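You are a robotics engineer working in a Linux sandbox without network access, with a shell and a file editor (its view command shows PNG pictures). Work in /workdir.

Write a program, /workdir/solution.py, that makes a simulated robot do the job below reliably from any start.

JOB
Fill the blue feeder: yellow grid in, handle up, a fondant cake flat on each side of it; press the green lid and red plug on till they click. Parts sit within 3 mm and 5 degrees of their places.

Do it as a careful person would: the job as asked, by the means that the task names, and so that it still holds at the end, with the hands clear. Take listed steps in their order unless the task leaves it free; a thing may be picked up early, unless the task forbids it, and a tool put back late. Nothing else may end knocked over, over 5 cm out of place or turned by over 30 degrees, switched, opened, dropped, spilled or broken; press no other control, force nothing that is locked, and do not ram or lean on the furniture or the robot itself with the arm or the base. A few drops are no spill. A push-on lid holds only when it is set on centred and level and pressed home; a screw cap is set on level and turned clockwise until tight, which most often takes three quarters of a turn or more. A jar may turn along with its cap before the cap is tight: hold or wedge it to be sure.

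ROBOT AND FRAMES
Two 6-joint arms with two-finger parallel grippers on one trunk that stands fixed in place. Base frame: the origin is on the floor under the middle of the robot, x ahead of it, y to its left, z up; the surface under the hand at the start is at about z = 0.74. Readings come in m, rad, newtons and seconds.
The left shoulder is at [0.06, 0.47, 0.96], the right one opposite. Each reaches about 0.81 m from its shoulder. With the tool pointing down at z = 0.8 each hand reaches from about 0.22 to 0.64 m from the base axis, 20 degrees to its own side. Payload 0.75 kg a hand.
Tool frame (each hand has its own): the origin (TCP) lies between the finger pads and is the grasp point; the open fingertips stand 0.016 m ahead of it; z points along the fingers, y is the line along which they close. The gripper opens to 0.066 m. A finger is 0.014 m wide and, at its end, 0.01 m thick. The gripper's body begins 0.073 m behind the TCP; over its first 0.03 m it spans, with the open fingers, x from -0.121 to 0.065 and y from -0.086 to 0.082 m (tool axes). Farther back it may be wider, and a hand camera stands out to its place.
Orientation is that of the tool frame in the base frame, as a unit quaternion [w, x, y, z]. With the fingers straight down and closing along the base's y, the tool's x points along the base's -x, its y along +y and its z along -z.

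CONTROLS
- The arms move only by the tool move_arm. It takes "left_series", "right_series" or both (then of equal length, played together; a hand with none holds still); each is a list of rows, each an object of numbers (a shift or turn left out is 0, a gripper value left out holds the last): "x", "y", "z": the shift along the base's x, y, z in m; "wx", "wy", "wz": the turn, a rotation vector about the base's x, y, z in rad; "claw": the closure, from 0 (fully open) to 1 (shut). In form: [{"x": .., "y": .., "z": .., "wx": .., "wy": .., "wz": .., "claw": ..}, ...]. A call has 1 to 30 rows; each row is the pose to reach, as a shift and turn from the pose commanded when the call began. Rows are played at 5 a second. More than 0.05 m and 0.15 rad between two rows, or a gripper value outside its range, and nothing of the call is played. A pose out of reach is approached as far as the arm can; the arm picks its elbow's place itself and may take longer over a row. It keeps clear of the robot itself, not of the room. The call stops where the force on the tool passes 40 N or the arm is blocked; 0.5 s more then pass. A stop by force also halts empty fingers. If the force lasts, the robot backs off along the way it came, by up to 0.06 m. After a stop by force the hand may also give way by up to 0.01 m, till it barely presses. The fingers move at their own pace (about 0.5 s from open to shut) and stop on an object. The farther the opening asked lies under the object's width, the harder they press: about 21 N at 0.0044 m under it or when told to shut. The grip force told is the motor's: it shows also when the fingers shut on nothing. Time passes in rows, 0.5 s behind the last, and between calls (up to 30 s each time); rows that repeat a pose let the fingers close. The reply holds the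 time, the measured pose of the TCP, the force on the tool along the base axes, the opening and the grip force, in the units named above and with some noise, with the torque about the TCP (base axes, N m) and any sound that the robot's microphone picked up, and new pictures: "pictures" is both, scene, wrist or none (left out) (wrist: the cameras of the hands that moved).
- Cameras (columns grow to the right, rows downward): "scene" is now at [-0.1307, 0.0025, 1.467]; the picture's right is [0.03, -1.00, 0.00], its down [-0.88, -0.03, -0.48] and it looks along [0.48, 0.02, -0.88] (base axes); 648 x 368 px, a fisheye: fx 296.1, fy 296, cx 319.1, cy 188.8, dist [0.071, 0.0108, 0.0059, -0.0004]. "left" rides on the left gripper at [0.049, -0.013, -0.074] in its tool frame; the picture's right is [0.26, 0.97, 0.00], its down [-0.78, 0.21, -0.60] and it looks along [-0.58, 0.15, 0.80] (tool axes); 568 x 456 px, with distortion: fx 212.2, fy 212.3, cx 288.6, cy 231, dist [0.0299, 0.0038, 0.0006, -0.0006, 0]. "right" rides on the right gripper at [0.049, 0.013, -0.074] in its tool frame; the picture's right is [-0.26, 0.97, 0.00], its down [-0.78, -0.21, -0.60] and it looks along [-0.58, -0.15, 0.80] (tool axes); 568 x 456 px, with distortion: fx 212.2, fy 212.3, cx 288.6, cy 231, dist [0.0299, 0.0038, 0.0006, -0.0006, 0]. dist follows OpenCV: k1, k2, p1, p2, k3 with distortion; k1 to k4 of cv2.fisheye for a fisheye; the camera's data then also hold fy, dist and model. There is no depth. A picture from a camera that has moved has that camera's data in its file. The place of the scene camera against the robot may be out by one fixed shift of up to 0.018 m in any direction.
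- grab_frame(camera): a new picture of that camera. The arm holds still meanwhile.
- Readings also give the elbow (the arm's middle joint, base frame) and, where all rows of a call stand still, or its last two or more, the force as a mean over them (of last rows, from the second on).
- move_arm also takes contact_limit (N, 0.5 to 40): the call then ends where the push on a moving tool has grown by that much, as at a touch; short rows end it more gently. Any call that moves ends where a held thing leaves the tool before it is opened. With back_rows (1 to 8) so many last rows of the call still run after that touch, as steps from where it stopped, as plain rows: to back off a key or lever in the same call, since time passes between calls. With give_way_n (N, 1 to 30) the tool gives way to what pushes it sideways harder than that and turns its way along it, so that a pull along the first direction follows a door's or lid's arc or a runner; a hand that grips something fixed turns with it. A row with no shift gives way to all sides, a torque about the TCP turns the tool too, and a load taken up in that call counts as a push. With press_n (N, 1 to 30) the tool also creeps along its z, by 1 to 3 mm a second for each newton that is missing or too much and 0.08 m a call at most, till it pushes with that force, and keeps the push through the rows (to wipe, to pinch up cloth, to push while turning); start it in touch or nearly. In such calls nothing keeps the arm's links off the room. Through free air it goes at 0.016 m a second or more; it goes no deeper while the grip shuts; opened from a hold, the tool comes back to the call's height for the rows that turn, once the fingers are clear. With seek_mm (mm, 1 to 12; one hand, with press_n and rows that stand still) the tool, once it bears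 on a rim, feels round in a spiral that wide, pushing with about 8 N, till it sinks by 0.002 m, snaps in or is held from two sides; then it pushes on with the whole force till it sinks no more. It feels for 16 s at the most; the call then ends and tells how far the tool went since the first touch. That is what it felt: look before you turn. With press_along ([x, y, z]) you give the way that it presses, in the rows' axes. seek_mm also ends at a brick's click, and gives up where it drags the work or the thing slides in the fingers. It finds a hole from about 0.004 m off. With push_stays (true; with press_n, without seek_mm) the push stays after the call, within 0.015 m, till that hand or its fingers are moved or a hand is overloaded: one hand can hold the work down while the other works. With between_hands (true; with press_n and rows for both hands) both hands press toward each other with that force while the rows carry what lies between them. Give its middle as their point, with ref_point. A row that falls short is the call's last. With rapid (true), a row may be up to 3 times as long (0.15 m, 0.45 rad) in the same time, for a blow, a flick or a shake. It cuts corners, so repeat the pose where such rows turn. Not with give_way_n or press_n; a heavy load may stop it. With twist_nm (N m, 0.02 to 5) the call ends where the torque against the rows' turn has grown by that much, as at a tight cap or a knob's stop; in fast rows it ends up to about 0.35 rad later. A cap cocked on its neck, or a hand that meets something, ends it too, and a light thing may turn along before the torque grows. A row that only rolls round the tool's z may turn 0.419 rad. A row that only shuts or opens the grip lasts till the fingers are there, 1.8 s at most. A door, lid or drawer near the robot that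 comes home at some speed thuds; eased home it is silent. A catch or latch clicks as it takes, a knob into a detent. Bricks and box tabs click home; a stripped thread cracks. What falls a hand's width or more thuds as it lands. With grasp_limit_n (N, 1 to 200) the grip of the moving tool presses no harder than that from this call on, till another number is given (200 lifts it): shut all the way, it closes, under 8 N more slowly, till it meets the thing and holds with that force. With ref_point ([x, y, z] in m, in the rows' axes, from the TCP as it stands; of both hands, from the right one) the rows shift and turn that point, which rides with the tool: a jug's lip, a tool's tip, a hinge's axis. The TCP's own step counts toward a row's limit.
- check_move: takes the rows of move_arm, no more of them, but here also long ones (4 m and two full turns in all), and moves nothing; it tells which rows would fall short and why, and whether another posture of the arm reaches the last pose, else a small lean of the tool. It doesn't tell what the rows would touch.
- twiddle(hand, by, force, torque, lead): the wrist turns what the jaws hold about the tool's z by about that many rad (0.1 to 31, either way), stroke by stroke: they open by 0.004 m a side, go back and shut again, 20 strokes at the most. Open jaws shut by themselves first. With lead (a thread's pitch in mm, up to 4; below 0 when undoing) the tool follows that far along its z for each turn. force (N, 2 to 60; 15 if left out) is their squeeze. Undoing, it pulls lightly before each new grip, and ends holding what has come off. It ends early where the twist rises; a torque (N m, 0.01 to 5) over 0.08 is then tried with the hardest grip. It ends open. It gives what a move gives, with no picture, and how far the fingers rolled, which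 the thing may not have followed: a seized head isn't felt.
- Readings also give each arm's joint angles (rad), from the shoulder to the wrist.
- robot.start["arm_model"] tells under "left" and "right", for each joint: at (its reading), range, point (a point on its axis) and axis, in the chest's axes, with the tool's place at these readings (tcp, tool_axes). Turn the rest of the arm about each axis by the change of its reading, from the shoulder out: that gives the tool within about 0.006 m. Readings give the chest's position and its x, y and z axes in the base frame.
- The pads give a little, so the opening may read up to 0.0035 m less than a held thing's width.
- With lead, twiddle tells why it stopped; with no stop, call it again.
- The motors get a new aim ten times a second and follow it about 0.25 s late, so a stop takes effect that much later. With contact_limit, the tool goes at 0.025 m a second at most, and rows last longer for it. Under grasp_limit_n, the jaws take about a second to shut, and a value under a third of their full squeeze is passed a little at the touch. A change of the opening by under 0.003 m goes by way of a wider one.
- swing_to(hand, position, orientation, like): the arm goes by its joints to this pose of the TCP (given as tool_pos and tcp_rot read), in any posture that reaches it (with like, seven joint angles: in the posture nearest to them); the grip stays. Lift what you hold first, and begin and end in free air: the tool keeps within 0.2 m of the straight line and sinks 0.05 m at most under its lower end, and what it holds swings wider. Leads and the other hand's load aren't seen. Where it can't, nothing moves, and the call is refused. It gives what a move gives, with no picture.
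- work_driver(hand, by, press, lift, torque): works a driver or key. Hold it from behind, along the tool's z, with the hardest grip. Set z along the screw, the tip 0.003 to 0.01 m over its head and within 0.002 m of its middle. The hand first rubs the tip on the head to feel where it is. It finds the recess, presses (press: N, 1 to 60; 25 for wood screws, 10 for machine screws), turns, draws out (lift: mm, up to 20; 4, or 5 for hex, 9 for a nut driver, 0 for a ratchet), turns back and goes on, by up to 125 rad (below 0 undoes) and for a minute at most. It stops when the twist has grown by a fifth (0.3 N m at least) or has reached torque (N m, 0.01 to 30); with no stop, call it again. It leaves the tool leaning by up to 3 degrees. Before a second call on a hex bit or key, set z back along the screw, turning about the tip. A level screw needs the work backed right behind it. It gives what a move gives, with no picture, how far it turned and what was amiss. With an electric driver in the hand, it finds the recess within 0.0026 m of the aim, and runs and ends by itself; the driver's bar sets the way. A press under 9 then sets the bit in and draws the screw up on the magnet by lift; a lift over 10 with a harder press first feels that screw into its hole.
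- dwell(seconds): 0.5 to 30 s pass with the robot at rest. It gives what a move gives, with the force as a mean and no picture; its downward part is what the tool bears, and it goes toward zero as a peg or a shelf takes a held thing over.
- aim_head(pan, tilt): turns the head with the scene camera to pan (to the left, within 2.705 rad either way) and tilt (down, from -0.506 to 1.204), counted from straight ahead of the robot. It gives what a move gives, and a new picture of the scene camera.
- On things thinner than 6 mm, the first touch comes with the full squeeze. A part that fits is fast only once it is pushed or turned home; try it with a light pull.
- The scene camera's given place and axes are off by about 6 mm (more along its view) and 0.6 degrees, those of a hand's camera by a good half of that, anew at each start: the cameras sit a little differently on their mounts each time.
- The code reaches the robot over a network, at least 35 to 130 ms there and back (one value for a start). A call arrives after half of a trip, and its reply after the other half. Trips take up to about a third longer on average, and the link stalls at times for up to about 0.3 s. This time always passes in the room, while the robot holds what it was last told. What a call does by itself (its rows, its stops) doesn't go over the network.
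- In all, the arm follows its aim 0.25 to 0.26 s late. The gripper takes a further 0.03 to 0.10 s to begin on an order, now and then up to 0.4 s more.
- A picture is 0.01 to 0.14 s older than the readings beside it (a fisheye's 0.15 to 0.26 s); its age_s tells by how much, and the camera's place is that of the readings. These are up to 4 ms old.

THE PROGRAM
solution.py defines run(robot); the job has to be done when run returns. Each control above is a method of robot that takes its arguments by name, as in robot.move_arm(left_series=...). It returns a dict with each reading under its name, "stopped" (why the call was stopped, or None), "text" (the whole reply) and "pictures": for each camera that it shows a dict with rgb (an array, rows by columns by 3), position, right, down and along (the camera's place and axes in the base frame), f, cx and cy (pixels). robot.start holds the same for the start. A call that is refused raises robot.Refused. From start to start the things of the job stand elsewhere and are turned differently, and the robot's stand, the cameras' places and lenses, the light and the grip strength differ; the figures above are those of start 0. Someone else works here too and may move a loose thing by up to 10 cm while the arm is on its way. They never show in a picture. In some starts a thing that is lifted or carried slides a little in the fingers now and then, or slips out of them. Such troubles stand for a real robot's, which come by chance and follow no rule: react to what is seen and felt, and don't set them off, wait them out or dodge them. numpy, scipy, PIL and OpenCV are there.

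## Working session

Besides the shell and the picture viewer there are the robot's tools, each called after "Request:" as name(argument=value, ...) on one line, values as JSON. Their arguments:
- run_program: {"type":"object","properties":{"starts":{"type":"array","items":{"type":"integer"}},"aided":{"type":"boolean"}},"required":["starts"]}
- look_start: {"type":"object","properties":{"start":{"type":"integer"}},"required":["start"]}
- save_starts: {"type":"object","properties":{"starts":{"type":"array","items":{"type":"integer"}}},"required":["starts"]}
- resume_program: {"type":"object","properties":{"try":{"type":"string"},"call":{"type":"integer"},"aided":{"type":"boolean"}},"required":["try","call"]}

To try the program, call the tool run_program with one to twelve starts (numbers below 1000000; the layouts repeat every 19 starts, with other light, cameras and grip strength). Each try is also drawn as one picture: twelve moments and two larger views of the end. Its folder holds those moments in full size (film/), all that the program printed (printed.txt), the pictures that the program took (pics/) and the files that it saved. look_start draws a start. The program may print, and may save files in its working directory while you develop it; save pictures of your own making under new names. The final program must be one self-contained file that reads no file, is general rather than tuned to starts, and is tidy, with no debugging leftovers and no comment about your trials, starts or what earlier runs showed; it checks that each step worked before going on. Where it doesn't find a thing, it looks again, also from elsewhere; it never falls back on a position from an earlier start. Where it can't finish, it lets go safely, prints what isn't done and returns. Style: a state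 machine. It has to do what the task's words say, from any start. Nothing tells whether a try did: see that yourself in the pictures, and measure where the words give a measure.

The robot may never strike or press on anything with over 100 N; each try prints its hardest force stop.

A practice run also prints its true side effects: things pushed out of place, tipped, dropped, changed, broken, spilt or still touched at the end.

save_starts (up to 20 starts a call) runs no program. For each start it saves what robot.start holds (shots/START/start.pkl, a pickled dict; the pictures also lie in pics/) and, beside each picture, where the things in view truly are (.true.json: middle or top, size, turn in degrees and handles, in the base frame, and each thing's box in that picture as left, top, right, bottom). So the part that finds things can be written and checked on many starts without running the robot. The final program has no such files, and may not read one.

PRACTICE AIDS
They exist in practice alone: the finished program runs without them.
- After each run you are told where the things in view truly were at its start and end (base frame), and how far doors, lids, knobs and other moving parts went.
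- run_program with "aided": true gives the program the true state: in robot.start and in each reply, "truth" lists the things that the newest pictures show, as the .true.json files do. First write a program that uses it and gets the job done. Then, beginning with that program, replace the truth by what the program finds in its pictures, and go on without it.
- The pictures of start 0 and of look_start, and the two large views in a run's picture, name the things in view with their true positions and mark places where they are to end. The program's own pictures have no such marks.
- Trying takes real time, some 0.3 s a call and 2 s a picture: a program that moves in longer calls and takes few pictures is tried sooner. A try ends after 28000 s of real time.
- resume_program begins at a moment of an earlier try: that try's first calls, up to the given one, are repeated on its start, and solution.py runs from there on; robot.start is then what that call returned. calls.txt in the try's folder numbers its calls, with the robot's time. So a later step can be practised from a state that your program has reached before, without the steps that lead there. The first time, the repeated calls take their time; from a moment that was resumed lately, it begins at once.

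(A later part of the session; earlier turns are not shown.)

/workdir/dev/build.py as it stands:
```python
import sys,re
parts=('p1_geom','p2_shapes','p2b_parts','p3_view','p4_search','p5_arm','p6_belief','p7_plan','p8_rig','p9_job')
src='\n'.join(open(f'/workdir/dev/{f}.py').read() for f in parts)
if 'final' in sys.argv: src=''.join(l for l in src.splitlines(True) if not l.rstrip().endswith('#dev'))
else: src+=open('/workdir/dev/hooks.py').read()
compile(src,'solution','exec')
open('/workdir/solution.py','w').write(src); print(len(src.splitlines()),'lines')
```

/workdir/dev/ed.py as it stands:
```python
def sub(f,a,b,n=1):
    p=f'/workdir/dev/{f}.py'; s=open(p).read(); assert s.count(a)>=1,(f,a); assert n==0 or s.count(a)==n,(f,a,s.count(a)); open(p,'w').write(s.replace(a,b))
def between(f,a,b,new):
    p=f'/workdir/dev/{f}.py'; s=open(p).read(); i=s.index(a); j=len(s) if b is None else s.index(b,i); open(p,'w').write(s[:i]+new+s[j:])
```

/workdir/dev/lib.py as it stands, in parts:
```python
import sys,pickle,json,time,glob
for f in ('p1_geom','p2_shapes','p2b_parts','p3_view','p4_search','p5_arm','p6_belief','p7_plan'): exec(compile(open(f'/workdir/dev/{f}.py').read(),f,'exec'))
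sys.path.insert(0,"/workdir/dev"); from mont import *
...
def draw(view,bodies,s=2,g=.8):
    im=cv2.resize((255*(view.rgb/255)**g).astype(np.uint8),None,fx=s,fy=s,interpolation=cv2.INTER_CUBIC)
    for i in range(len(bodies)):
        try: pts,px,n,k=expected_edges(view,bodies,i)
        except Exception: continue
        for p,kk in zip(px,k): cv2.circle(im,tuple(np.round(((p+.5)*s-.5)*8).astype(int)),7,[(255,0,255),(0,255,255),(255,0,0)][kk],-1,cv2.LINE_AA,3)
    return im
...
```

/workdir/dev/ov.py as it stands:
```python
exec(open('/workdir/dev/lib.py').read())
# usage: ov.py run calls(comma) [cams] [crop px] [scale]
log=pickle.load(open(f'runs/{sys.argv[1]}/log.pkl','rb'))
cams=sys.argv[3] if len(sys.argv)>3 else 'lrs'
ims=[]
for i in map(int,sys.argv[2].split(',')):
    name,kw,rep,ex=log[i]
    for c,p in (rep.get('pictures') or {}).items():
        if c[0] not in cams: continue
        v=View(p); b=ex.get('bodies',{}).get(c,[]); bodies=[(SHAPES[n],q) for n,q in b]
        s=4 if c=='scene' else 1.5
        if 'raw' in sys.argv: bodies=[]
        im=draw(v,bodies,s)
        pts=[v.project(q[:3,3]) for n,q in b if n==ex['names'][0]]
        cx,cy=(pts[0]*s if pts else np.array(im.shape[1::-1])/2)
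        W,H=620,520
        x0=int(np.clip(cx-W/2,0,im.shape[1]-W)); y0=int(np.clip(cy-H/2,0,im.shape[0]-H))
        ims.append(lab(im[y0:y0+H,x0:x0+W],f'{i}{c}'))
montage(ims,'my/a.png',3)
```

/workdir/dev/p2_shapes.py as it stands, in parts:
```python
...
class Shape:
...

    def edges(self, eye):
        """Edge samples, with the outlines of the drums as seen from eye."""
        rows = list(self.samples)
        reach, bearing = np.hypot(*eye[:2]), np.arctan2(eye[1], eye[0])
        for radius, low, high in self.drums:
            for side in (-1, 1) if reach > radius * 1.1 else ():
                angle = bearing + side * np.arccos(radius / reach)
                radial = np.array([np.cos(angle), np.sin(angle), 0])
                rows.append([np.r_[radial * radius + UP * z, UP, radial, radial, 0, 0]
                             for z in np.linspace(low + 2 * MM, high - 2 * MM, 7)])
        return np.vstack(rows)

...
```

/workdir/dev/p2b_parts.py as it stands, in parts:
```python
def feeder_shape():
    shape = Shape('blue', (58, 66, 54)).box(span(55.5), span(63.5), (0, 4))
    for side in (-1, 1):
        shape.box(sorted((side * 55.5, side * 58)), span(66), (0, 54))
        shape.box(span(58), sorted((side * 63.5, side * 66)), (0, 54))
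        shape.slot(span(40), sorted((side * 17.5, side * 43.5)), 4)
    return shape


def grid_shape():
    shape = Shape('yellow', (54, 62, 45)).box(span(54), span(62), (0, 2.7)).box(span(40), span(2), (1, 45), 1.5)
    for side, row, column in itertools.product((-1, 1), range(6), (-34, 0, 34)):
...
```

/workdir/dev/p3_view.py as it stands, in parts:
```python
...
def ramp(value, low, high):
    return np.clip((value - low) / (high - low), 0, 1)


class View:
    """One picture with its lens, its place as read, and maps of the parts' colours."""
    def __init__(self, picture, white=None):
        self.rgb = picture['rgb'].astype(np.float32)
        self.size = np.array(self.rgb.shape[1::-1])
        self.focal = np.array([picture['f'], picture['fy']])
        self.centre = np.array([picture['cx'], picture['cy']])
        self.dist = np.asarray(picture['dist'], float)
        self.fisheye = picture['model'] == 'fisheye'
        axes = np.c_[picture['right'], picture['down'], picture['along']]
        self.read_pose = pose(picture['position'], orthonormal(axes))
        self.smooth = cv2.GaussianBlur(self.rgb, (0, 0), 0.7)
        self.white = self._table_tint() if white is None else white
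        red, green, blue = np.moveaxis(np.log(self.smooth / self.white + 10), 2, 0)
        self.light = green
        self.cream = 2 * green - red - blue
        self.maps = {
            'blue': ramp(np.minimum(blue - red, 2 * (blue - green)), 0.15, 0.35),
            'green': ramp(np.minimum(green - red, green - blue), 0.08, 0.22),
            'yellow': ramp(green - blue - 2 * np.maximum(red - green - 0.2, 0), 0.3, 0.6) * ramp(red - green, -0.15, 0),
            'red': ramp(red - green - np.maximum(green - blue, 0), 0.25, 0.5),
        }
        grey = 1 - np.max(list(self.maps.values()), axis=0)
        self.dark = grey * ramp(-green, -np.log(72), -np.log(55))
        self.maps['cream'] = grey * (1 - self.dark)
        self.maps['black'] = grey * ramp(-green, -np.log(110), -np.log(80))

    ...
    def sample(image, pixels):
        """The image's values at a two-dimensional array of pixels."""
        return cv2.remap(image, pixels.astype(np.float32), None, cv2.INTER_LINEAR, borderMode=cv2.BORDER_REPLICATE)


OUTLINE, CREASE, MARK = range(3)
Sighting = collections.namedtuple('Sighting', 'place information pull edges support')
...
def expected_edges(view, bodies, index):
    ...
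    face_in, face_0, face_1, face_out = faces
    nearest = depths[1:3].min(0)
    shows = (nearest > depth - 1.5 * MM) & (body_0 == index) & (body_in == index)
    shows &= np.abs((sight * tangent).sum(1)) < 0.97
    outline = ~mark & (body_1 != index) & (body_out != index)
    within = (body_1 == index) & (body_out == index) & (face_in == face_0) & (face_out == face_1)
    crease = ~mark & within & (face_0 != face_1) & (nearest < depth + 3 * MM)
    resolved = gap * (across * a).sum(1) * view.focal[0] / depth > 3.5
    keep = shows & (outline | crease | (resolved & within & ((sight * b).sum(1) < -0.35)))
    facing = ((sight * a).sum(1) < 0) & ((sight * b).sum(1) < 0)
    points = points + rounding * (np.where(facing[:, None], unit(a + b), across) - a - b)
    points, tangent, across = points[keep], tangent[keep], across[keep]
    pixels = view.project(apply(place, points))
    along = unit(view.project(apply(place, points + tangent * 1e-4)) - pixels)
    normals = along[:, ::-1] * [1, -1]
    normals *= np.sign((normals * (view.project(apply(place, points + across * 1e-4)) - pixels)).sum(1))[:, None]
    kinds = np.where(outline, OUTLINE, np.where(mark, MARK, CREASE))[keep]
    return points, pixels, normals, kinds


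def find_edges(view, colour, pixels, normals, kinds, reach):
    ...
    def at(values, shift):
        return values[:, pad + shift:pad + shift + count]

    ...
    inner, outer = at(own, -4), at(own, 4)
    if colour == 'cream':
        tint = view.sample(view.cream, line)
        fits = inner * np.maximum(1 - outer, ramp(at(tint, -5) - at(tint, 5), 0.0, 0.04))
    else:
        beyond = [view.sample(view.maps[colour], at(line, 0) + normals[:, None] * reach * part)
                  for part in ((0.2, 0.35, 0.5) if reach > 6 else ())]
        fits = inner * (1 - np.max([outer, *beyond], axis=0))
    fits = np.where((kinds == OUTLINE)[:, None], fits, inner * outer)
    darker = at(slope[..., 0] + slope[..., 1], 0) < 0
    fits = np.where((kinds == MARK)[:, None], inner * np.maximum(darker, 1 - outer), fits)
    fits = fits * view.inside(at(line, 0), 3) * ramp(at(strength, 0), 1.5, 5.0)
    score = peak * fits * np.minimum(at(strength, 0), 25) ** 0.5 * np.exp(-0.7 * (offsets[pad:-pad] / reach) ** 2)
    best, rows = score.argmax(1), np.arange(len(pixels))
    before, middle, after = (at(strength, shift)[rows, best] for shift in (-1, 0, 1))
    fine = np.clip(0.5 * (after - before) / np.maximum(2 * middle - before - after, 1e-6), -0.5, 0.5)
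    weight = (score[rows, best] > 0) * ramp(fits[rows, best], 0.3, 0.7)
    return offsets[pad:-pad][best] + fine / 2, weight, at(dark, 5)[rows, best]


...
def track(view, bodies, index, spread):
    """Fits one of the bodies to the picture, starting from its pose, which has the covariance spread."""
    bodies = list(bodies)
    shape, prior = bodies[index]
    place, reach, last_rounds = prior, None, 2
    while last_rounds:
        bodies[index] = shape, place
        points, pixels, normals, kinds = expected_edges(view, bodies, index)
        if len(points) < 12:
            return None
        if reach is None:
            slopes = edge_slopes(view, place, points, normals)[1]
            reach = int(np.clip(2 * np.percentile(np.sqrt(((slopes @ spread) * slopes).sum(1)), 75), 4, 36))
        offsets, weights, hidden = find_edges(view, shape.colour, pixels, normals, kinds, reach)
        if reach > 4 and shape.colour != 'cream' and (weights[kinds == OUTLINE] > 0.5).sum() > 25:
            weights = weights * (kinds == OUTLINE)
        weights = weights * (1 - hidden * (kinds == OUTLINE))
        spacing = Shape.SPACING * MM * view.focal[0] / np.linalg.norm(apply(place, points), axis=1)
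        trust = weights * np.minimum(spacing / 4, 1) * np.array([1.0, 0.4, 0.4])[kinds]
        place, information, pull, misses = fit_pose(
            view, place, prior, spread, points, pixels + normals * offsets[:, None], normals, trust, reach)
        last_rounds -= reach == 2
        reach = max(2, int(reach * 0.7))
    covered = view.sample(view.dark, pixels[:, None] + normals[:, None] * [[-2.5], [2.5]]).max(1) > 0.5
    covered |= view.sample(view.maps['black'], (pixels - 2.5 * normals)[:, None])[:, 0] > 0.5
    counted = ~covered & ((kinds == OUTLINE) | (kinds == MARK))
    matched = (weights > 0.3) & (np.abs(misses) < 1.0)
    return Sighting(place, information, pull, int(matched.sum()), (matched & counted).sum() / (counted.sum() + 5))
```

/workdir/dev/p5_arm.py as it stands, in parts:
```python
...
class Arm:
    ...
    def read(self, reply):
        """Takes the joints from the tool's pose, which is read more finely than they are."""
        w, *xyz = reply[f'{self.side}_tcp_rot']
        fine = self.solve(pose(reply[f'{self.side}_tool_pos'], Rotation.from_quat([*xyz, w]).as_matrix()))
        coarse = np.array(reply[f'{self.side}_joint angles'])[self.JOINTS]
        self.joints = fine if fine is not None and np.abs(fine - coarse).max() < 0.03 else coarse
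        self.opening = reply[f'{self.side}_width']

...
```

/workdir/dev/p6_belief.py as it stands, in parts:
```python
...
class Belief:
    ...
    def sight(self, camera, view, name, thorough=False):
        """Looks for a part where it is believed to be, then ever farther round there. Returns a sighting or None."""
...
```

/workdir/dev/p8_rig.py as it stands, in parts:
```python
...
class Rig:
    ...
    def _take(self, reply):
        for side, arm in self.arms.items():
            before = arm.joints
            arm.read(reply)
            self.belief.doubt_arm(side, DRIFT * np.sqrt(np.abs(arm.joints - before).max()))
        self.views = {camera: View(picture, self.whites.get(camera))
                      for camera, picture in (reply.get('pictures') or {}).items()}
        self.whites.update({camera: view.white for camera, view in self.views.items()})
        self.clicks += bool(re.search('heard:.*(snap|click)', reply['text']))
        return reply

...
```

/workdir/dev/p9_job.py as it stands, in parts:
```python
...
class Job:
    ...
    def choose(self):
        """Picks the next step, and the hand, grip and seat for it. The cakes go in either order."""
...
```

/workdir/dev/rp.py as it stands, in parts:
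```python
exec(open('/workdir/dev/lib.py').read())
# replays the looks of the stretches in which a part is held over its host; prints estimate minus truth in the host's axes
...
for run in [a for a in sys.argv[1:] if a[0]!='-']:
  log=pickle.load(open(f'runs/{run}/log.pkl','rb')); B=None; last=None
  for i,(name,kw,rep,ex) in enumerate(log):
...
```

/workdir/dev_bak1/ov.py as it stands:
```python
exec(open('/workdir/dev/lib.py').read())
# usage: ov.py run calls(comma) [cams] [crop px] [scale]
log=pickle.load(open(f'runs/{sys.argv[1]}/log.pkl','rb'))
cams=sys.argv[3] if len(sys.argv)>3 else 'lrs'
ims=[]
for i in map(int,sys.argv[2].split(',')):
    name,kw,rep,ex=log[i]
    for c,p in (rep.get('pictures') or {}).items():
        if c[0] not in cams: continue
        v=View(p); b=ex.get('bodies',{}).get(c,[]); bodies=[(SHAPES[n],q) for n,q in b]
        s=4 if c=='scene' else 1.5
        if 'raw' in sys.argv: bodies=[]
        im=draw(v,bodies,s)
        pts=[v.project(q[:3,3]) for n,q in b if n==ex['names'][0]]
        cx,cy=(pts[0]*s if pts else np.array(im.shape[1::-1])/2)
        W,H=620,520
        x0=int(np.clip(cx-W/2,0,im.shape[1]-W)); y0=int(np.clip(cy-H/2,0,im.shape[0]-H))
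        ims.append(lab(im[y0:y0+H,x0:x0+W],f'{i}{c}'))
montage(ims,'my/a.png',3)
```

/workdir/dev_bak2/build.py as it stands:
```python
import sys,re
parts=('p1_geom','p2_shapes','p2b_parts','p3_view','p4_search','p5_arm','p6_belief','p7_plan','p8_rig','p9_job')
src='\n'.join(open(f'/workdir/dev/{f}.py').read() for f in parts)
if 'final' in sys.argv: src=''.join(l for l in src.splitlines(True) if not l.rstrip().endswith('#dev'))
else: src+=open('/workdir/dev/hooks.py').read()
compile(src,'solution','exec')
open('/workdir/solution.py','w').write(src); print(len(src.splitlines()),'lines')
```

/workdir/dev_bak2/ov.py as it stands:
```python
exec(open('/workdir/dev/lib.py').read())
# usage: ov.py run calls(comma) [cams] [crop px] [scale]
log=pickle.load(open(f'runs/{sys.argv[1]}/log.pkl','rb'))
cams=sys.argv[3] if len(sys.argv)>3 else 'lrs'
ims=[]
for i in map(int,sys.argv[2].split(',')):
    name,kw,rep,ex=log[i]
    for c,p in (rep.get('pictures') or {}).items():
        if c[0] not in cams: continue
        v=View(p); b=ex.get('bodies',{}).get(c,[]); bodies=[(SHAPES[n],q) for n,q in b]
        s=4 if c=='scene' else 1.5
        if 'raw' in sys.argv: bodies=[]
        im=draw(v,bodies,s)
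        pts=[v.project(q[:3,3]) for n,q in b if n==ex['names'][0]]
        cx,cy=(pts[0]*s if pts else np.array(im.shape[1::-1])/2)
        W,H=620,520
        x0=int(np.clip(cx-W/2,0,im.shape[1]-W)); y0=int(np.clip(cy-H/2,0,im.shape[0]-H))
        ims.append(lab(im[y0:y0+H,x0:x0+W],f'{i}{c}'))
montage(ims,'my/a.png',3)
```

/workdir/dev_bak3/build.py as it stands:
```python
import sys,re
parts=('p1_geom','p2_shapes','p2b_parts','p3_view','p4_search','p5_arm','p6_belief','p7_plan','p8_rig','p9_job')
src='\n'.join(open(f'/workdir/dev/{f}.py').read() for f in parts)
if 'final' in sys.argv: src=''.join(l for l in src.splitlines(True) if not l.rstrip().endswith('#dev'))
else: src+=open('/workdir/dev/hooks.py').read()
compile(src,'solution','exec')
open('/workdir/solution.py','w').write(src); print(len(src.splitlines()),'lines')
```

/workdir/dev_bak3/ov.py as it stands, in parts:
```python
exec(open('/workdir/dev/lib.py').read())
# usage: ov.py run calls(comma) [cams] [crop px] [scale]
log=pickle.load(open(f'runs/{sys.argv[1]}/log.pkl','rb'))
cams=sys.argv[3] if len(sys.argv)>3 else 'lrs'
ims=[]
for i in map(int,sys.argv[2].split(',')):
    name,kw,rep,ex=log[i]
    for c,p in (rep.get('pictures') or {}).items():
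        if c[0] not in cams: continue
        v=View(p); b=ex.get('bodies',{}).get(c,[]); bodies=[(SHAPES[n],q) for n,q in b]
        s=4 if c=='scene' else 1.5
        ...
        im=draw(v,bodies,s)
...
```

View /workdir/my/a.png

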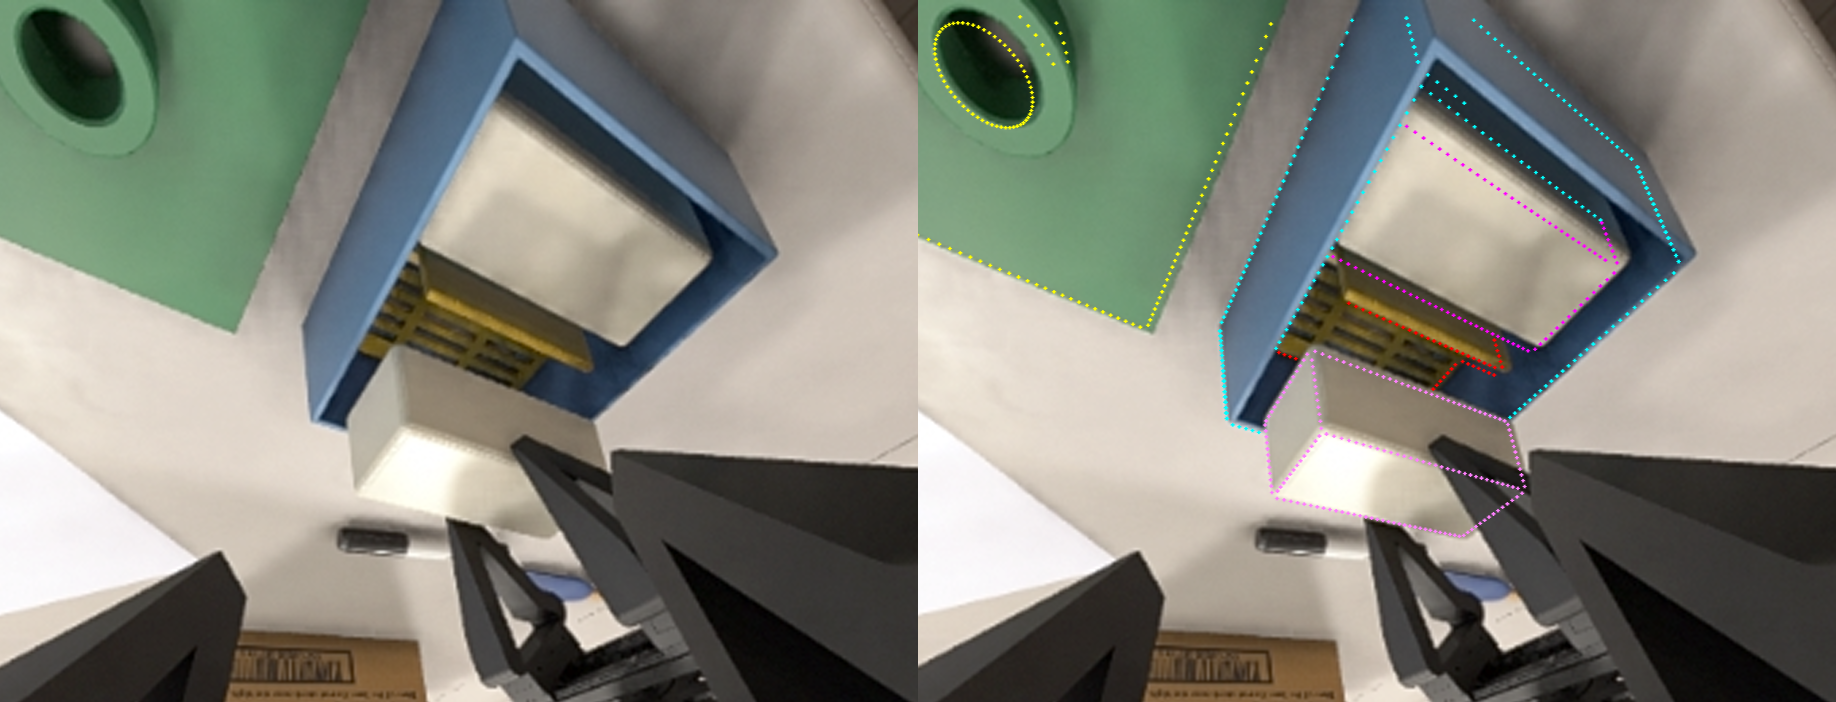

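```bash
cd /workdir && python3 - <<'EOF'
exec(open('/workdir/dev/lib.py').read())
def prof(run,i,c,p0,p1):
    log=pickle.load(open(f'runs/{run}/log.pkl','rb')); v=View(log[i][2]['pictures'][c],View(log[0][2]['pictures'][c]).white)
    n=int(np.linalg.norm(np.subtract(p1,p0))); L=np.linspace(p0,p1,n)[None]
    s=v.sample(v.smooth,L)[0]; r,g,b=np.log(s/v.white+10).T
    print(run,i,c,v.white)
    for k in range(0,n): print(k,s[k].round().astype(int),'b-r %.2f 2(b-g) %.2f own %.2f'%(b[k]-r[k],2*(b[k]-g[k]),v.sample(v.maps['blue'],L)[0][k]))
prof('016_start22',176,'right',(130+670/2.7,70/2.7),(130+590/2.7,180/2.7))
prof('017_start21',94,'left',(100+760/2,20/2),(100+720/2,160/2))
EOF
```

```text
016_start22 176 right [1.07 1.   0.93]
0 [71 67 62] b-r 0.01 2(b-g) 0.01 own 0.00
1 [69 65 61] b-r 0.01 2(b-g) 0.02 own 0.00
2 [67 63 59] b-r 0.01 2(b-g) 0.03 own 0.00
3 [64 60 56] b-r 0.01 2(b-g) 0.03 own 0.00
4 [60 56 53] b-r 0.01 2(b-g) 0.04 own 0.00
5 [57 53 50] b-r 0.01 2(b-g) 0.05 own 0.00
6 [54 50 48] b-r 0.03 2(b-g) 0.07 own 0.00
7 [52 49 49] b-r 0.07 2(b-g) 0.12 own 0.00
8 [50 50 52] b-r 0.15 2(b-g) 0.18 own 0.07
9 [50 52 56] b-r 0.21 2(b-g) 0.24 own 0.28
10 [52 55 60] b-r 0.24 2(b-g) 0.27 own 0.43
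11 [55 59 63] b-r 0.24 2(b-g) 0.27 own 0.47
12 [57 61 66] b-r 0.24 2(b-g) 0.25 own 0.47
13 [59 63 68] b-r 0.24 2(b-g) 0.26 own 0.46
14 [61 65 70] b-r 0.24 2(b-g) 0.26 own 0.47
15 [62 66 72] b-r 0.25 2(b-g) 0.27 own 0.49
16 [63 67 73] b-r 0.25 2(b-g) 0.28 own 0.50
17 [63 68 74] b-r 0.26 2(b-g) 0.28 own 0.53
18 [64 69 75] b-r 0.27 2(b-g) 0.28 own 0.58
19 [64 70 76] b-r 0.28 2(b-g) 0.30 own 0.63
20 [64 70 77] b-r 0.28 2(b-g) 0.31 own 0.67
21 [65 70 78] b-r 0.29 2(b-g) 0.32 own 0.69
22 [65 71 79] b-r 0.29 2(b-g) 0.33 own 0.71
23 [65 70 79] b-r 0.30 2(b-g) 0.34 own 0.76
24 [62 70 80] b-r 0.34 2(b-g) 0.38 own 0.93
25 [60 71 85] b-r 0.43 2(b-g) 0.45 own 1.00
26 [ 67  84 104] b-r 0.52 2(b-g) 0.52 own 1.00
27 [ 84 108 134] b-r 0.55 2(b-g) 0.54 own 1.00
28 [ 98 126 156] b-r 0.56 2(b-g) 0.54 own 1.00
29 [103 132 163] b-r 0.56 2(b-g) 0.54 own 1.00
30 [ 97 124 152] b-r 0.55 2(b-g) 0.53 own 1.00
31 [ 62  84 106] b-r 0.60 2(b-g) 0.56 own 1.00
32 [29 45 60] b-r 0.69 2(b-g) 0.62 own 1.00
33 [20 31 41] b-r 0.64 2(b-g) 0.55 own 1.00
34 [21 31 39] b-r 0.54 2(b-g) 0.46 own 1.00
35 [22 31 38] b-r 0.50 2(b-g) 0.43 own 1.00
36 [22 31 38] b-r 0.49 2(b-g) 0.44 own 1.00
37 [23 30 37] b-r 0.48 2(b-g) 0.44 own 1.00
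38 [23 30 37] b-r 0.45 2(b-g) 0.42 own 1.00
39 [24 30 36] b-r 0.41 2(b-g) 0.39 own 1.00
40 [26 31 36] b-r 0.34 2(b-g) 0.33 own 0.91
41 [33 36 38] b-r 0.23 2(b-g) 0.23 own 0.37
42 [42 43 42] b-r 0.12 2(b-g) 0.12 own 0.03
43 [52 50 47] b-r 0.03 2(b-g) 0.01 own 0.00
44 [69 65 58] b-r -0.03 2(b-g) -0.06 own 0.00
45 [90 83 73] b-r -0.07 2(b-g) -0.11 own 0.00
46 [120 111  97] b-r -0.07 2(b-g) -0.12 own 0.00
47 [150 140 122] b-r -0.06 2(b-g) -0.12 own 0.00
48 [171 160 140] b-r -0.06 2(b-g) -0.11 own 0.00
49 [192 181 159] b-r -0.05 2(b-g) -0.10 own 0.00
017_start21 94 left [1.15 1.   0.86]
0 [92 80 70] b-r 0.01 2(b-g) 0.03 own 0.00
1 [92 80 70] b-r 0.01 2(b-g) 0.03 own 0.00
2 [90 79 69] b-r 0.01 2(b-g) 0.03 own 0.00
3 [89 77 67] b-r 0.01 2(b-g) 0.01 own 0.00
4 [87 76 66] b-r 0.00 2(b-g) -0.00 own 0.00
5 [86 75 65] b-r 0.00 2(b-g) 0.00 own 0.00
6 [86 75 65] b-r 0.00 2(b-g) 0.01 own 0.00
7 [85 74 64] b-r 0.00 2(b-g) 0.00 own 0.00
8 [85 74 63] b-r -0.00 2(b-g) -0.01 own 0.00
9 [85 75 64] b-r 0.00 2(b-g) -0.01 own 0.00
10 [86 77 68] b-r 0.04 2(b-g) 0.02 own 0.00
11 [82 75 69] b-r 0.10 2(b-g) 0.10 own 0.00
12 [74 70 68] b-r 0.18 2(b-g) 0.20 own 0.16
13 [73 72 72] b-r 0.24 2(b-g) 0.26 own 0.45
14 [76 76 78] b-r 0.27 2(b-g) 0.29 own 0.60
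15 [80 81 82] b-r 0.28 2(b-g) 0.29 own 0.63
16 [83 84 85] b-r 0.28 2(b-g) 0.29 own 0.63
17 [85 86 87] b-r 0.27 2(b-g) 0.28 own 0.60
18 [88 88 89] b-r 0.27 2(b-g) 0.28 own 0.59
19 [90 90 91] b-r 0.27 2(b-g) 0.29 own 0.59
20 [92 91 92] b-r 0.26 2(b-g) 0.29 own 0.57
21 [93 92 93] b-r 0.26 2(b-g) 0.29 own 0.54
22 [94 93 94] b-r 0.26 2(b-g) 0.28 own 0.53
23 [95 95 95] b-r 0.26 2(b-g) 0.27 own 0.53
24 [96 96 96] b-r 0.26 2(b-g) 0.27 own 0.55
25 [96 97 97] b-r 0.26 2(b-g) 0.27 own 0.57
26 [97 97 97] b-r 0.26 2(b-g) 0.28 own 0.57
27 [97 96 97] b-r 0.26 2(b-g) 0.28 own 0.55
28 [97 96 97] b-r 0.26 2(b-g) 0.28 own 0.55
29 [97 96 97] b-r 0.26 2(b-g) 0.28 own 0.56
30 [96 96 97] b-r 0.26 2(b-g) 0.29 own 0.57
31 [96 96 97] b-r 0.27 2(b-g) 0.29 own 0.58
32 [96 96 97] b-r 0.27 2(b-g) 0.29 own 0.59
33 [96 96 97] b-r 0.27 2(b-g) 0.29 own 0.61
34 [96 96 98] b-r 0.28 2(b-g) 0.29 own 0.64
35 [96 96 98] b-r 0.28 2(b-g) 0.30 own 0.67
36 [96 97 99] b-r 0.29 2(b-g) 0.31 own 0.68
37 [96 97 99] b-r 0.29 2(b-g) 0.31 own 0.68
38 [96 97 99] b-r 0.29 2(b-g) 0.31 own 0.68
39 [ 97  98 100] b-r 0.28 2(b-g) 0.30 own 0.66
40 [ 98  98 100] b-r 0.28 2(b-g) 0.29 own 0.63
41 [98 98 99] b-r 0.27 2(b-g) 0.29 own 0.61
42 [97 97 98] b-r 0.27 2(b-g) 0.28 own 0.58
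43 [97 97 97] b-r 0.26 2(b-g) 0.27 own 0.56
44 [97 97 97] b-r 0.26 2(b-g) 0.27 own 0.55
45 [96 96 96] b-r 0.26 2(b-g) 0.27 own 0.55
46 [96 96 96] b-r 0.26 2(b-g) 0.27 own 0.55
47 [95 95 95] b-r 0.25 2(b-g) 0.26 own 0.51
48 [95 95 94] b-r 0.25 2(b-g) 0.26 own 0.49
49 [94 93 93] b-r 0.25 2(b-g) 0.26 own 0.51
50 [91 91 93] b-r 0.28 2(b-g) 0.29 own 0.63
51 [84 88 92] b-r 0.34 2(b-g) 0.34 own 0.87
52 [75 83 91] b-r 0.43 2(b-g) 0.43 own 1.00
53 [70 82 94] b-r 0.52 2(b-g) 0.51 own 1.00
54 [ 73  88 102] b-r 0.56 2(b-g) 0.55 own 1.00
55 [ 81  96 112] b-r 0.55 2(b-g) 0.54 own 1.00
56 [ 88 103 118] b-r 0.53 2(b-g) 0.53 own 1.00
57 [ 90 104 120] b-r 0.53 2(b-g) 0.54 own 1.00
58 [ 92 106 123] b-r 0.52 2(b-g) 0.53 own 1.00
59 [ 94 108 124] b-r 0.52 2(b-g) 0.52 own 1.00
60 [ 94 108 123] b-r 0.51 2(b-g) 0.51 own 1.00
61 [ 93 107 122] b-r 0.51 2(b-g) 0.51 own 1.00
62 [ 92 106 121] b-r 0.51 2(b-g) 0.52 own 1.00
63 [ 90 105 120] b-r 0.52 2(b-g) 0.52 own 1.00
64 [ 84 100 116] b-r 0.55 2(b-g) 0.54 own 1.00
65 [ 76  91 105] b-r 0.55 2(b-g) 0.53 own 1.00
66 [71 81 89] b-r 0.46 2(b-g) 0.44 own 0.96
67 [70 70 65] b-r 0.19 2(b-g) 0.14 own 0.10
68 [70 60 40] b-r -0.23 2(b-g) -0.43 own 0.00
69 [72 55 24] b-r -0.64 2(b-g) -1.07 own 0.00
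70 [73 55 20] b-r -0.80 2(b-g) -1.34 own 0.00
71 [72 55 21] b-r -0.75 2(b-g) -1.27 own 0.00
```

```bash
cd /workdir && python3 - <<'EOF'
exec(open('/workdir/dev/ed.py').read())
sub('p2_shapes','''    def edges(self, eye):''','''    def open_topped(self):
        """Marks the inner edges of the rim, by a negative width."""
        for rows in self.samples:
            inward = ((rows[:, 6:8] + rows[:, 9:11]) * rows[:, :2]).sum(1) < 0
            rows[inward & np.isclose(rows[:, 2], self.height), 13] = -1
        return self

    def edges(self, eye):''')
sub('p2b_parts','''4)
    return shape


def grid_shape''','''4)
    return shape.open_topped()


def grid_shape''')
sub('p3_view',"2 * (blue - green)), 0.15, 0.35)","2 * (blue - green)), 0.12, 0.26)")
sub('p3_view','OUTLINE, CREASE, MARK = range(3)','OUTLINE, LIP, CREASE, MARK = range(4)')
sub('p3_view','''    keep = shows & (outline | crease | (resolved & within & ((sight * b).sum(1) < -0.35)))
    facing = ((sight * a).sum(1) < 0) & ((sight * b).sum(1) < 0)
''','''    facing = ((sight * a).sum(1) < 0) & ((sight * b).sum(1) < 0)
    lip = (gap < 0) & ~facing & (sight[:, 2] < -0.2)
    keep = shows & (outline | lip | crease | (resolved & within & ((sight * b).sum(1) < -0.35)))
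''')
sub('p3_view',"kinds = np.where(outline, OUTLINE, np.where(mark, MARK, CREASE))[keep]\n    return points, pixels, normals, kinds","return points, pixels, normals, np.select([lip, outline, mark], [LIP, OUTLINE, MARK], CREASE)[keep]")
sub('p3_view','''    fits = np.where((kinds == OUTLINE)[:, None], fits, inner * outer)
    darker = at(slope[..., 0] + slope[..., 1], 0) < 0
    fits = np.where((kinds == MARK)[:, None], inner * np.maximum(darker, 1 - outer), fits)
''','''    falling = inner * np.maximum(at(slope[..., 0] + slope[..., 1], 0) < 0, 1 - outer)
    brightness = own * profile[..., 2] + 1
    lit = ramp(at(brightness, -3) / brightness.max(1, keepdims=True), 0.45, 0.7)
    fits = np.choose(kinds[:, None], [fits, falling * lit, inner * outer, falling])
''')
sub('p3_view','''        if reach > 4 and shape.colour != 'cream' and (weights[kinds == OUTLINE] > 0.5).sum() > 25:
            weights = weights * (kinds == OUTLINE)
        weights = weights * (1 - hidden * (kinds == OUTLINE))
''','''        bold = kinds <= LIP
        if reach > 4 and shape.colour != 'cream' and (weights[bold] > 0.5).sum() > 25:
            weights = weights * bold
        weights = weights * (1 - hidden * bold)
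''')
sub('p3_view',"* np.array([1.0, 0.4, 0.4])[kinds]","* np.where(bold, 1.0, 0.4)")
sub('p3_view',"~covered & ((kinds == OUTLINE) | (kinds == MARK))","~covered & (kinds != CREASE)")
EOF
sed -i 's/\[(255,0,255),(0,255,255),(255,0,0)\]\[kk\]/[(255,0,255),(0,255,0),(0,255,255),(255,0,0)][kk]/' dev/lib.py
python3 dev/rp.py -v 016_start22 017_start21
```

```text
29 new [-0.33 -0.15] old [0.75 0.44] l:grid 0.97/340/22  r:grid 0.87/73/8  r:feed 0.97/316/1  s:grid 0.75/107/4  s:feed 0.74/98/1  l:feed 0.82/67/5 1.0s
41 new [ 0.35 -0.45] old [ 0.5  -0.75] l:grid 0.96/351/7  r:grid 0.86/104/3  r:feed 0.96/249/2  s:grid 0.56/91/1  s:feed 0.83/95/0  l:feed 0.88/81/3 1.0s
46 new [ 0.17 -0.51] old [ 0.17 -0.49] l:grid 0.94/297/0  r:grid 0.90/58/0  r:feed 0.95/247/1  s:grid 0.58/70/1  s:feed 0.86/103/2  l:feed 0.89/176/9 1.0s
48 new [ 0.64 -0.73] old [ 0.53 -0.58] l:grid 0.92/203/0  r:grid 0.50/19/-1  r:feed 0.97/245/5  s:grid 0.72/40/0  s:feed 0.88/146/1  l:feed 0.88/87/1 1.0s
70 new [ 0.   -0.02] old [ 0.07 -0.04] l:firs 0.73/87/0  r:firs 0.91/79/2  r:feed 0.97/192/6  s:firs 0.33/42/-1  s:feed 0.79/117/1  l:feed 0.60/130/4 1.2s
74 new [ 0.66 -0.78] old [ 0.71 -0.79] l:firs 0.80/82/0  r:firs 0.92/89/1  r:feed 0.97/185/2  s:firs 0.42/48/-1  s:feed 0.82/115/1  l:feed 0.73/113/2 1.3s
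88 new [ 0.73 -0.34] old [-0.67 -0.78] l:firs 0.64/57/6  r:firs 0.85/62/2  r:feed 0.97/184/2  s:firs 0.76/36/0  s:feed 0.90/117/1  l:feed 0.92/124/1 1.1s
101 new [ 0.7  -0.18] old [-0.77 -0.73] l:firs 0.60/58/1  r:firs 0.84/72/7  r:feed 0.97/185/2  s:firs 0.76/31/1  s:feed 0.94/124/1  l:feed 0.90/111/1 1.3s
128 new [ 0.34 -0.85] old [-1.72 -1.45] l:firs 0.65/67/1  r:firs 0.80/66/1  r:feed 0.97/183/1  s:firs 0.77/35/0  s:feed 0.90/116/1  l:feed 0.91/119/1 1.1s
134 new [-0.08 -0.2 ] old [ 0.19 -0.39] l:firs 0.67/73/1  r:firs 0.88/79/1  r:feed 0.97/185/1  s:firs 0.70/27/0  s:feed 0.90/113/1  l:feed 0.90/115/2 1.0s
137 new [ 0.79 -0.22] old [-0.89 -0.38] l:firs 0.75/66/1  r:firs 0.83/68/1  r:feed 0.97/185/0  s:firs 0.80/37/0  s:feed 0.91/119/1  l:feed 0.87/122/3 1.2s
146 new [ 0.8  -0.66] old [-1.79 -1.02] l:firs 0.73/70/0  r:firs 0.65/78/1  r:feed 0.97/184/1  s:firs 0.65/23/-1  s:feed 0.90/116/1  l:feed 0.89/110/1 1.2s
171 new [-0.51  0.06] old [ 0.29 -2.  ] l:seco 0.68/77/1  r:seco 0.78/112/7  r:feed 0.87/216/256  s:seco 0.73/57/2  s:feed 0.66/65/17  l:feed 0.73/27/8 1.5s
176 new [ 0.19 -0.53] old [-0.85 -1.55] l:seco 0.71/73/0  r:seco 0.94/128/2  r:feed 0.88/204/7  s:seco 0.69/66/5  s:feed 0.62/90/13  l:feed 0.74/44/7 1.0s
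207 new [-0.   -0.04] old [-0.45 -1.6 ] l:seco 0.78/64/1  r:seco 0.89/75/1  r:feed 0.94/200/4  s:seco 0.86/54/1  s:feed 0.72/101/2  l:feed 0.80/67/3 0.9s
218 new [0.   0.45] old [-0.42 -1.07] l:seco 0.75/67/1  r:seco 0.87/76/2  r:feed 0.91/202/2  s:seco 0.87/58/1  s:feed 0.75/107/2  l:feed 0.80/66/1 0.9s
241 new [ 1.2  -2.18] old [-0.06 -1.58] r:lid 0.92/155/0  l:lid 0.92/201/48  l:feed 0.72/55/11  s:lid 0.84/76/2  s:feed 0.67/10/-1  r:feed - 0.9s
250 new [ 1.07 -1.68] old [ 0.36 -2.16] r:lid 0.94/165/1  l:lid 0.79/184/3  l:feed 0.83/51/7  s:lid 0.85/80/0  s:feed 0.00/0/-1  r:feed - 0.8s
261 new [ 1.77 -1.62] old [ 1.06 -2.08] r:lid 0.92/165/1  l:lid 0.87/203/2  l:feed 0.89/66/8  s:lid 0.85/81/1  s:feed 0.00/0/-1  r:feed - 0.9s
264 new [ 1.31 -0.72] old [ 0.8  -1.18] r:lid 0.93/165/1  l:lid 0.86/194/1  l:feed 0.81/56/4  s:lid 0.80/76/0  s:feed 0.00/0/-1  r:feed - 0.9s
276 new [ 0.87 -0.26] old [ 0.18 -0.94] r:lid 0.90/163/1  l:lid 0.85/201/1  l:feed 0.85/28/0  s:lid 0.85/82/0  s:feed 0.00/0/-1  r:feed - 0.9s
297 new [0.81 0.14] old [0.85 0.15] r:plug 0.66/49/0  l:plug 0.90/63/1  l:lid 0.75/245/1  s:plug 0.83/40/0  s:lid 0.88/57/0  r:lid 0.92/165/3 0.7s
304 new [ 0.53 -0.18] old [ 0.51 -0.22] r:plug 0.66/46/0  l:plug 0.67/37/0  l:lid 0.95/254/2  s:plug 0.61/34/0  s:lid 0.84/43/0  r:lid 0.94/106/2 0.7s
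308 new [0.18 0.03] old [ 0.21 -0.19] r:plug 0.67/45/0  l:plug 0.77/38/0  l:lid 0.97/219/0  s:plug 0.44/22/-1  s:lid 0.77/40/0  r:lid 0.93/112/0 0.6s
34 new [0.52 0.56] old [0.62 0.59] l:grid 0.94/396/3  r:grid 0.67/98/4  r:feed 0.94/296/2  s:grid 0.63/106/3  s:feed 0.73/142/0  l:feed 0.54/17/-1 1.0s
43 new [0.91 0.23] old [0.94 0.42] l:grid 0.94/396/1  r:grid 0.63/88/1  r:feed 0.95/257/1  s:grid 0.52/86/1  s:feed 0.78/125/0  l:feed 0.78/37/1 1.1s
49 new [0.59 0.95] old [0.47 1.04] l:grid 0.94/312/0  r:grid 0.61/25/-1  r:feed 0.91/245/5  s:grid 0.55/62/0  s:feed 0.92/141/3  l:feed 0.90/161/1 0.9s
51 new [0.1  0.23] old [-0.07  1.13] l:grid 0.70/84/0  r:grid 0.66/38/1  r:feed 0.97/271/8  s:grid 0.73/33/1  s:feed 0.90/173/1  l:feed 0.84/77/2 1.0s
74 new [-0.34 -0.74] old [-0.31 -0.75] l:firs 0.77/90/65  r:firs 0.77/129/1  r:feed 0.94/261/2  s:firs 0.72/74/1  s:feed 0.93/144/1  l:feed 0.73/125/3 0.9s
80 new [-0.45 -0.2 ] old [-0.45 -0.2 ] l:firs 0.79/83/0  r:firs 0.79/103/1  r:feed 0.94/254/0  s:firs 0.76/63/0  s:feed 0.93/136/0  l:feed 0.70/137/2 1.2s
90 new [ 0.18 -0.29] old [1.79 0.37] l:firs 0.71/72/2  r:firs 0.79/53/1  r:feed 0.96/264/3  s:firs 0.77/27/0  s:feed 0.95/133/0  l:feed 0.81/130/4 1.1s
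94 new [0.04 0.23] old [2.36 0.69] l:firs 0.66/76/1  r:firs 0.74/51/0  r:feed 0.96/278/1  s:firs 0.73/29/0  s:feed 0.95/133/0  l:feed 0.81/124/2 1.2s
116 new [ 0.78 -0.29] old [ 0.96 -0.32] l:seco 0.59/61/69  r:seco 0.83/118/3  r:feed 0.93/191/3  s:seco 0.81/75/0  s:feed 0.84/146/0  l:feed 0.90/44/4 1.1s
124 new [ 0.53 -0.84] old [ 0.7  -0.84] l:seco 0.67/72/3  r:seco 0.89/111/1  r:feed 0.86/177/2  s:seco 0.85/73/1  s:feed 0.81/126/0  l:feed 0.86/37/2 1.0s
141 new [-0.63  0.07] old [-0.64  0.07] l:seco 0.73/62/1  r:seco 0.80/55/2  r:feed 0.89/180/2  s:seco 0.82/52/0  s:feed 0.85/135/0  l:feed 0.84/80/3 1.3s
149 new [-0.54 -0.16] old [-0.54 -0.16] l:seco 0.74/68/1  r:seco 0.77/64/1  r:feed 0.91/184/4  s:seco 0.83/46/0  s:feed 0.82/128/0  l:feed 0.87/80/1 1.4s
180 new [1.56 0.71] old [1.56 0.81] r:lid 0.76/149/347  l:lid 0.90/222/4  l:feed 0.93/127/2  s:lid 0.88/127/1  s:feed 0.92/116/1  r:feed - 1.0s
189 new [0.99 0.87] old [0.94 0.89] r:lid 0.76/148/20  l:lid 0.90/247/0  l:feed 0.94/105/2  s:lid 0.90/124/1  s:feed 0.93/91/0  r:feed - 0.9s
203 new [0.73 1.2 ] old [0.76 1.29] r:lid 0.71/138/1  l:lid 0.94/246/1  l:feed 0.93/85/1  s:lid 0.91/125/1  s:feed 0.93/71/1  r:feed - 1.0s
225 new [-0.68  0.45] old [-0.57  0.42] r:plug 0.77/74/0  l:plug 0.84/56/3  l:lid 0.96/326/0  s:plug 0.00/0/-1  s:lid 0.90/167/0  r:lid 0.73/143/9 1.2s
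234 new [-0.49  0.52] old [-0.4   0.47] r:plug 0.75/67/0  l:plug 0.80/45/0  l:lid 0.92/269/1  s:plug 0.00/0/-1  s:lid 0.89/161/0  r:lid 0.78/120/4 1.2s
239 new [-0.62  0.85] old [-0.57  0.82] r:plug 0.72/54/0  l:plug 0.71/32/1  l:lid 0.93/237/0  s:plug 0.00/0/-1  s:lid 0.89/139/0  r:lid 0.86/118/1 1.0s
grid 8 rms new/old [0.51 0.54 0.57 0.73] mean [0.37 0.02 0.49 0.23] max [0.91 0.95 0.94 1.13]
cake 20 rms new/old [0.5  0.45 1.02 0.93] mean [ 0.16 -0.28 -0.12 -0.65] max [0.8  0.85 2.36 2.  ]
lid 8 rms new/old [1.23 1.3  0.85 1.45] mean [ 1.19 -0.46  0.7  -0.62] max [1.77 2.18 1.56 2.16]
plug 6 rms new/old [0.59 0.46 0.55 0.44] mean [-0.05  0.3   0.    0.24] max [0.81 0.85 0.85 0.82]
```

```bash
cd /workdir && python3 dev/ov.py 016_start22 261 lrs && cp my/a.png my/b.png && python3 dev/ov.py 017_start21 189 lrs && python3 -c "
import cv2,numpy as np
cv2.imwrite('my/a.png',np.vstack([cv2.imread('my/b.png'),cv2.imread('my/a.png')]))"
```

```text
(no output)
```

View /workdir/my/a.png

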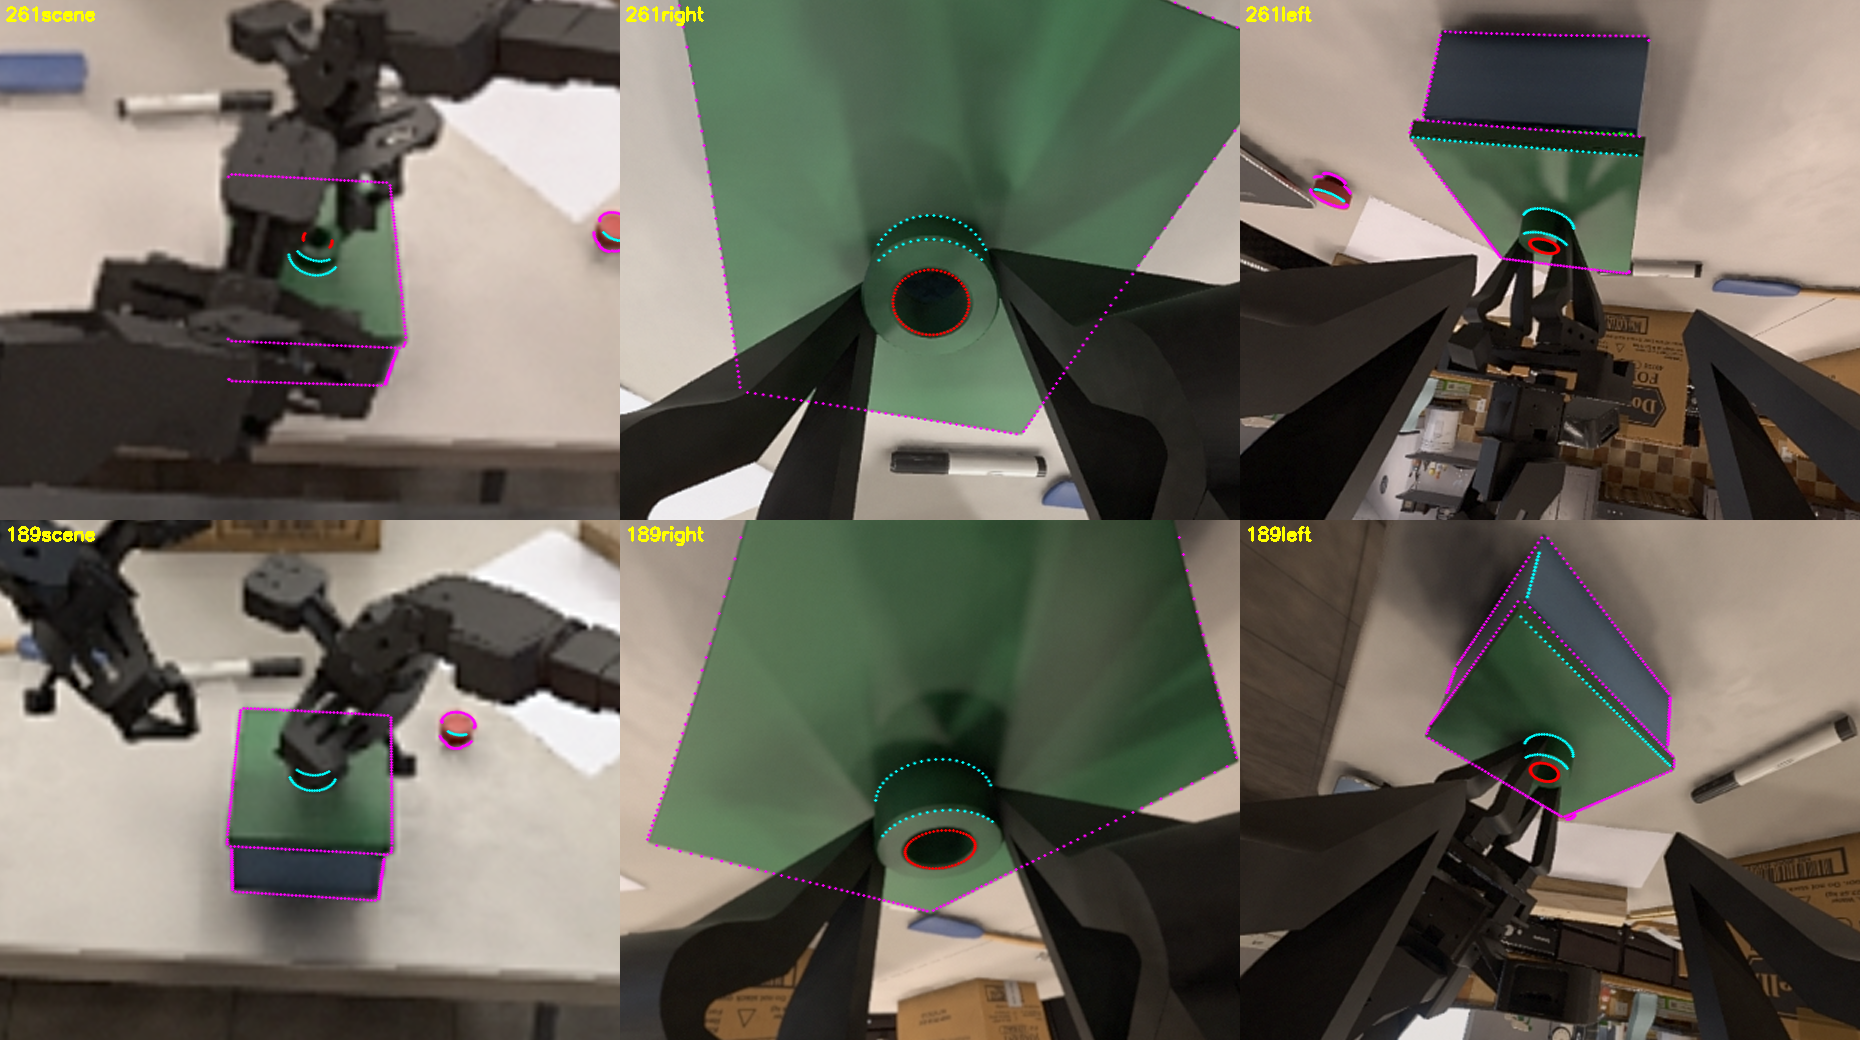

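```bash
cd /workdir && cat dev/t6.py; ls shots | tr '\n' ' '; time python3 dev/t6.py 2>&1 | tail -45; python3 dev/build.py
```

```text
exec(open('/workdir/dev/lib.py').read())
for i in map(int,sys.argv[1:]):
    s=pickle.load(open(f'shots/{i}/start.pkl','rb')); t0=time.time()
    arms={h:Arm(h,s) for h in SIDES}; B=Belief(arms)
    truth=[t for c in('scene','left','right') for t in json.load(open(f'shots/{i}/pics/000_{c}.true.json'))['things'] if t['name'] in TN]
    V={c:View(p) for c,p in s['pictures'].items()}; B.set_scene_camera(V['scene'].read_pose)
    out=f'{i}: '
    for h in SIDES:
        m=calibrate_mount(V[h],h,arms[h].opening)
        if m is None: out+=f'[no mount {h}] '
        else: B.set_mount(h,m)
    for n in SHAPES:
        g=B.search('scene',V['scene'],n)
        if not g: out+=f'| {n} MISSING '; continue
        g=B.last
        p=B.place(n); t=min([t for t in truth if TN[t['name']] in n],key=lambda t:np.linalg.norm(p[:2,3]-t['centre'][:2]))
        out+=f"| {n[:4]} {g.support:.2f} {np.linalg.norm(p[:2,3]-t['centre'][:2])*1e3:.0f}mm {0 if n==PLUG else wrapped(yaw_of(p)-t['yaw']*DEG,np.pi)/DEG:.0f}d "
    out+='\n    '
    for h in SIDES:
        for n in list(B.parents):
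            g=B.sight(h,V[h],n)
            if g:
                B.fuse(h,n,g); su=B.surprise
                out+=f'{h[0]}:{n[:4]} {g.support:.2f}/{g.edges}/{su:.0f} '
    print(out,'%.1fs'%(time.time()-t0))
    q=arms['left'].joints+np.random.randn(6)*.2
    assert np.abs(arms['left'].solve(arms['left'].forward(q))-q).max()<3e-3,(arms['left'].solve(arms['left'].forward(q))-q)
0 1 10 11 12 13 14 15 16 17 18 2 3 4 5 6 7 8 9 1661 lines
real	0m0.647s
user	0m0.780s
sys	0m0.079s
```

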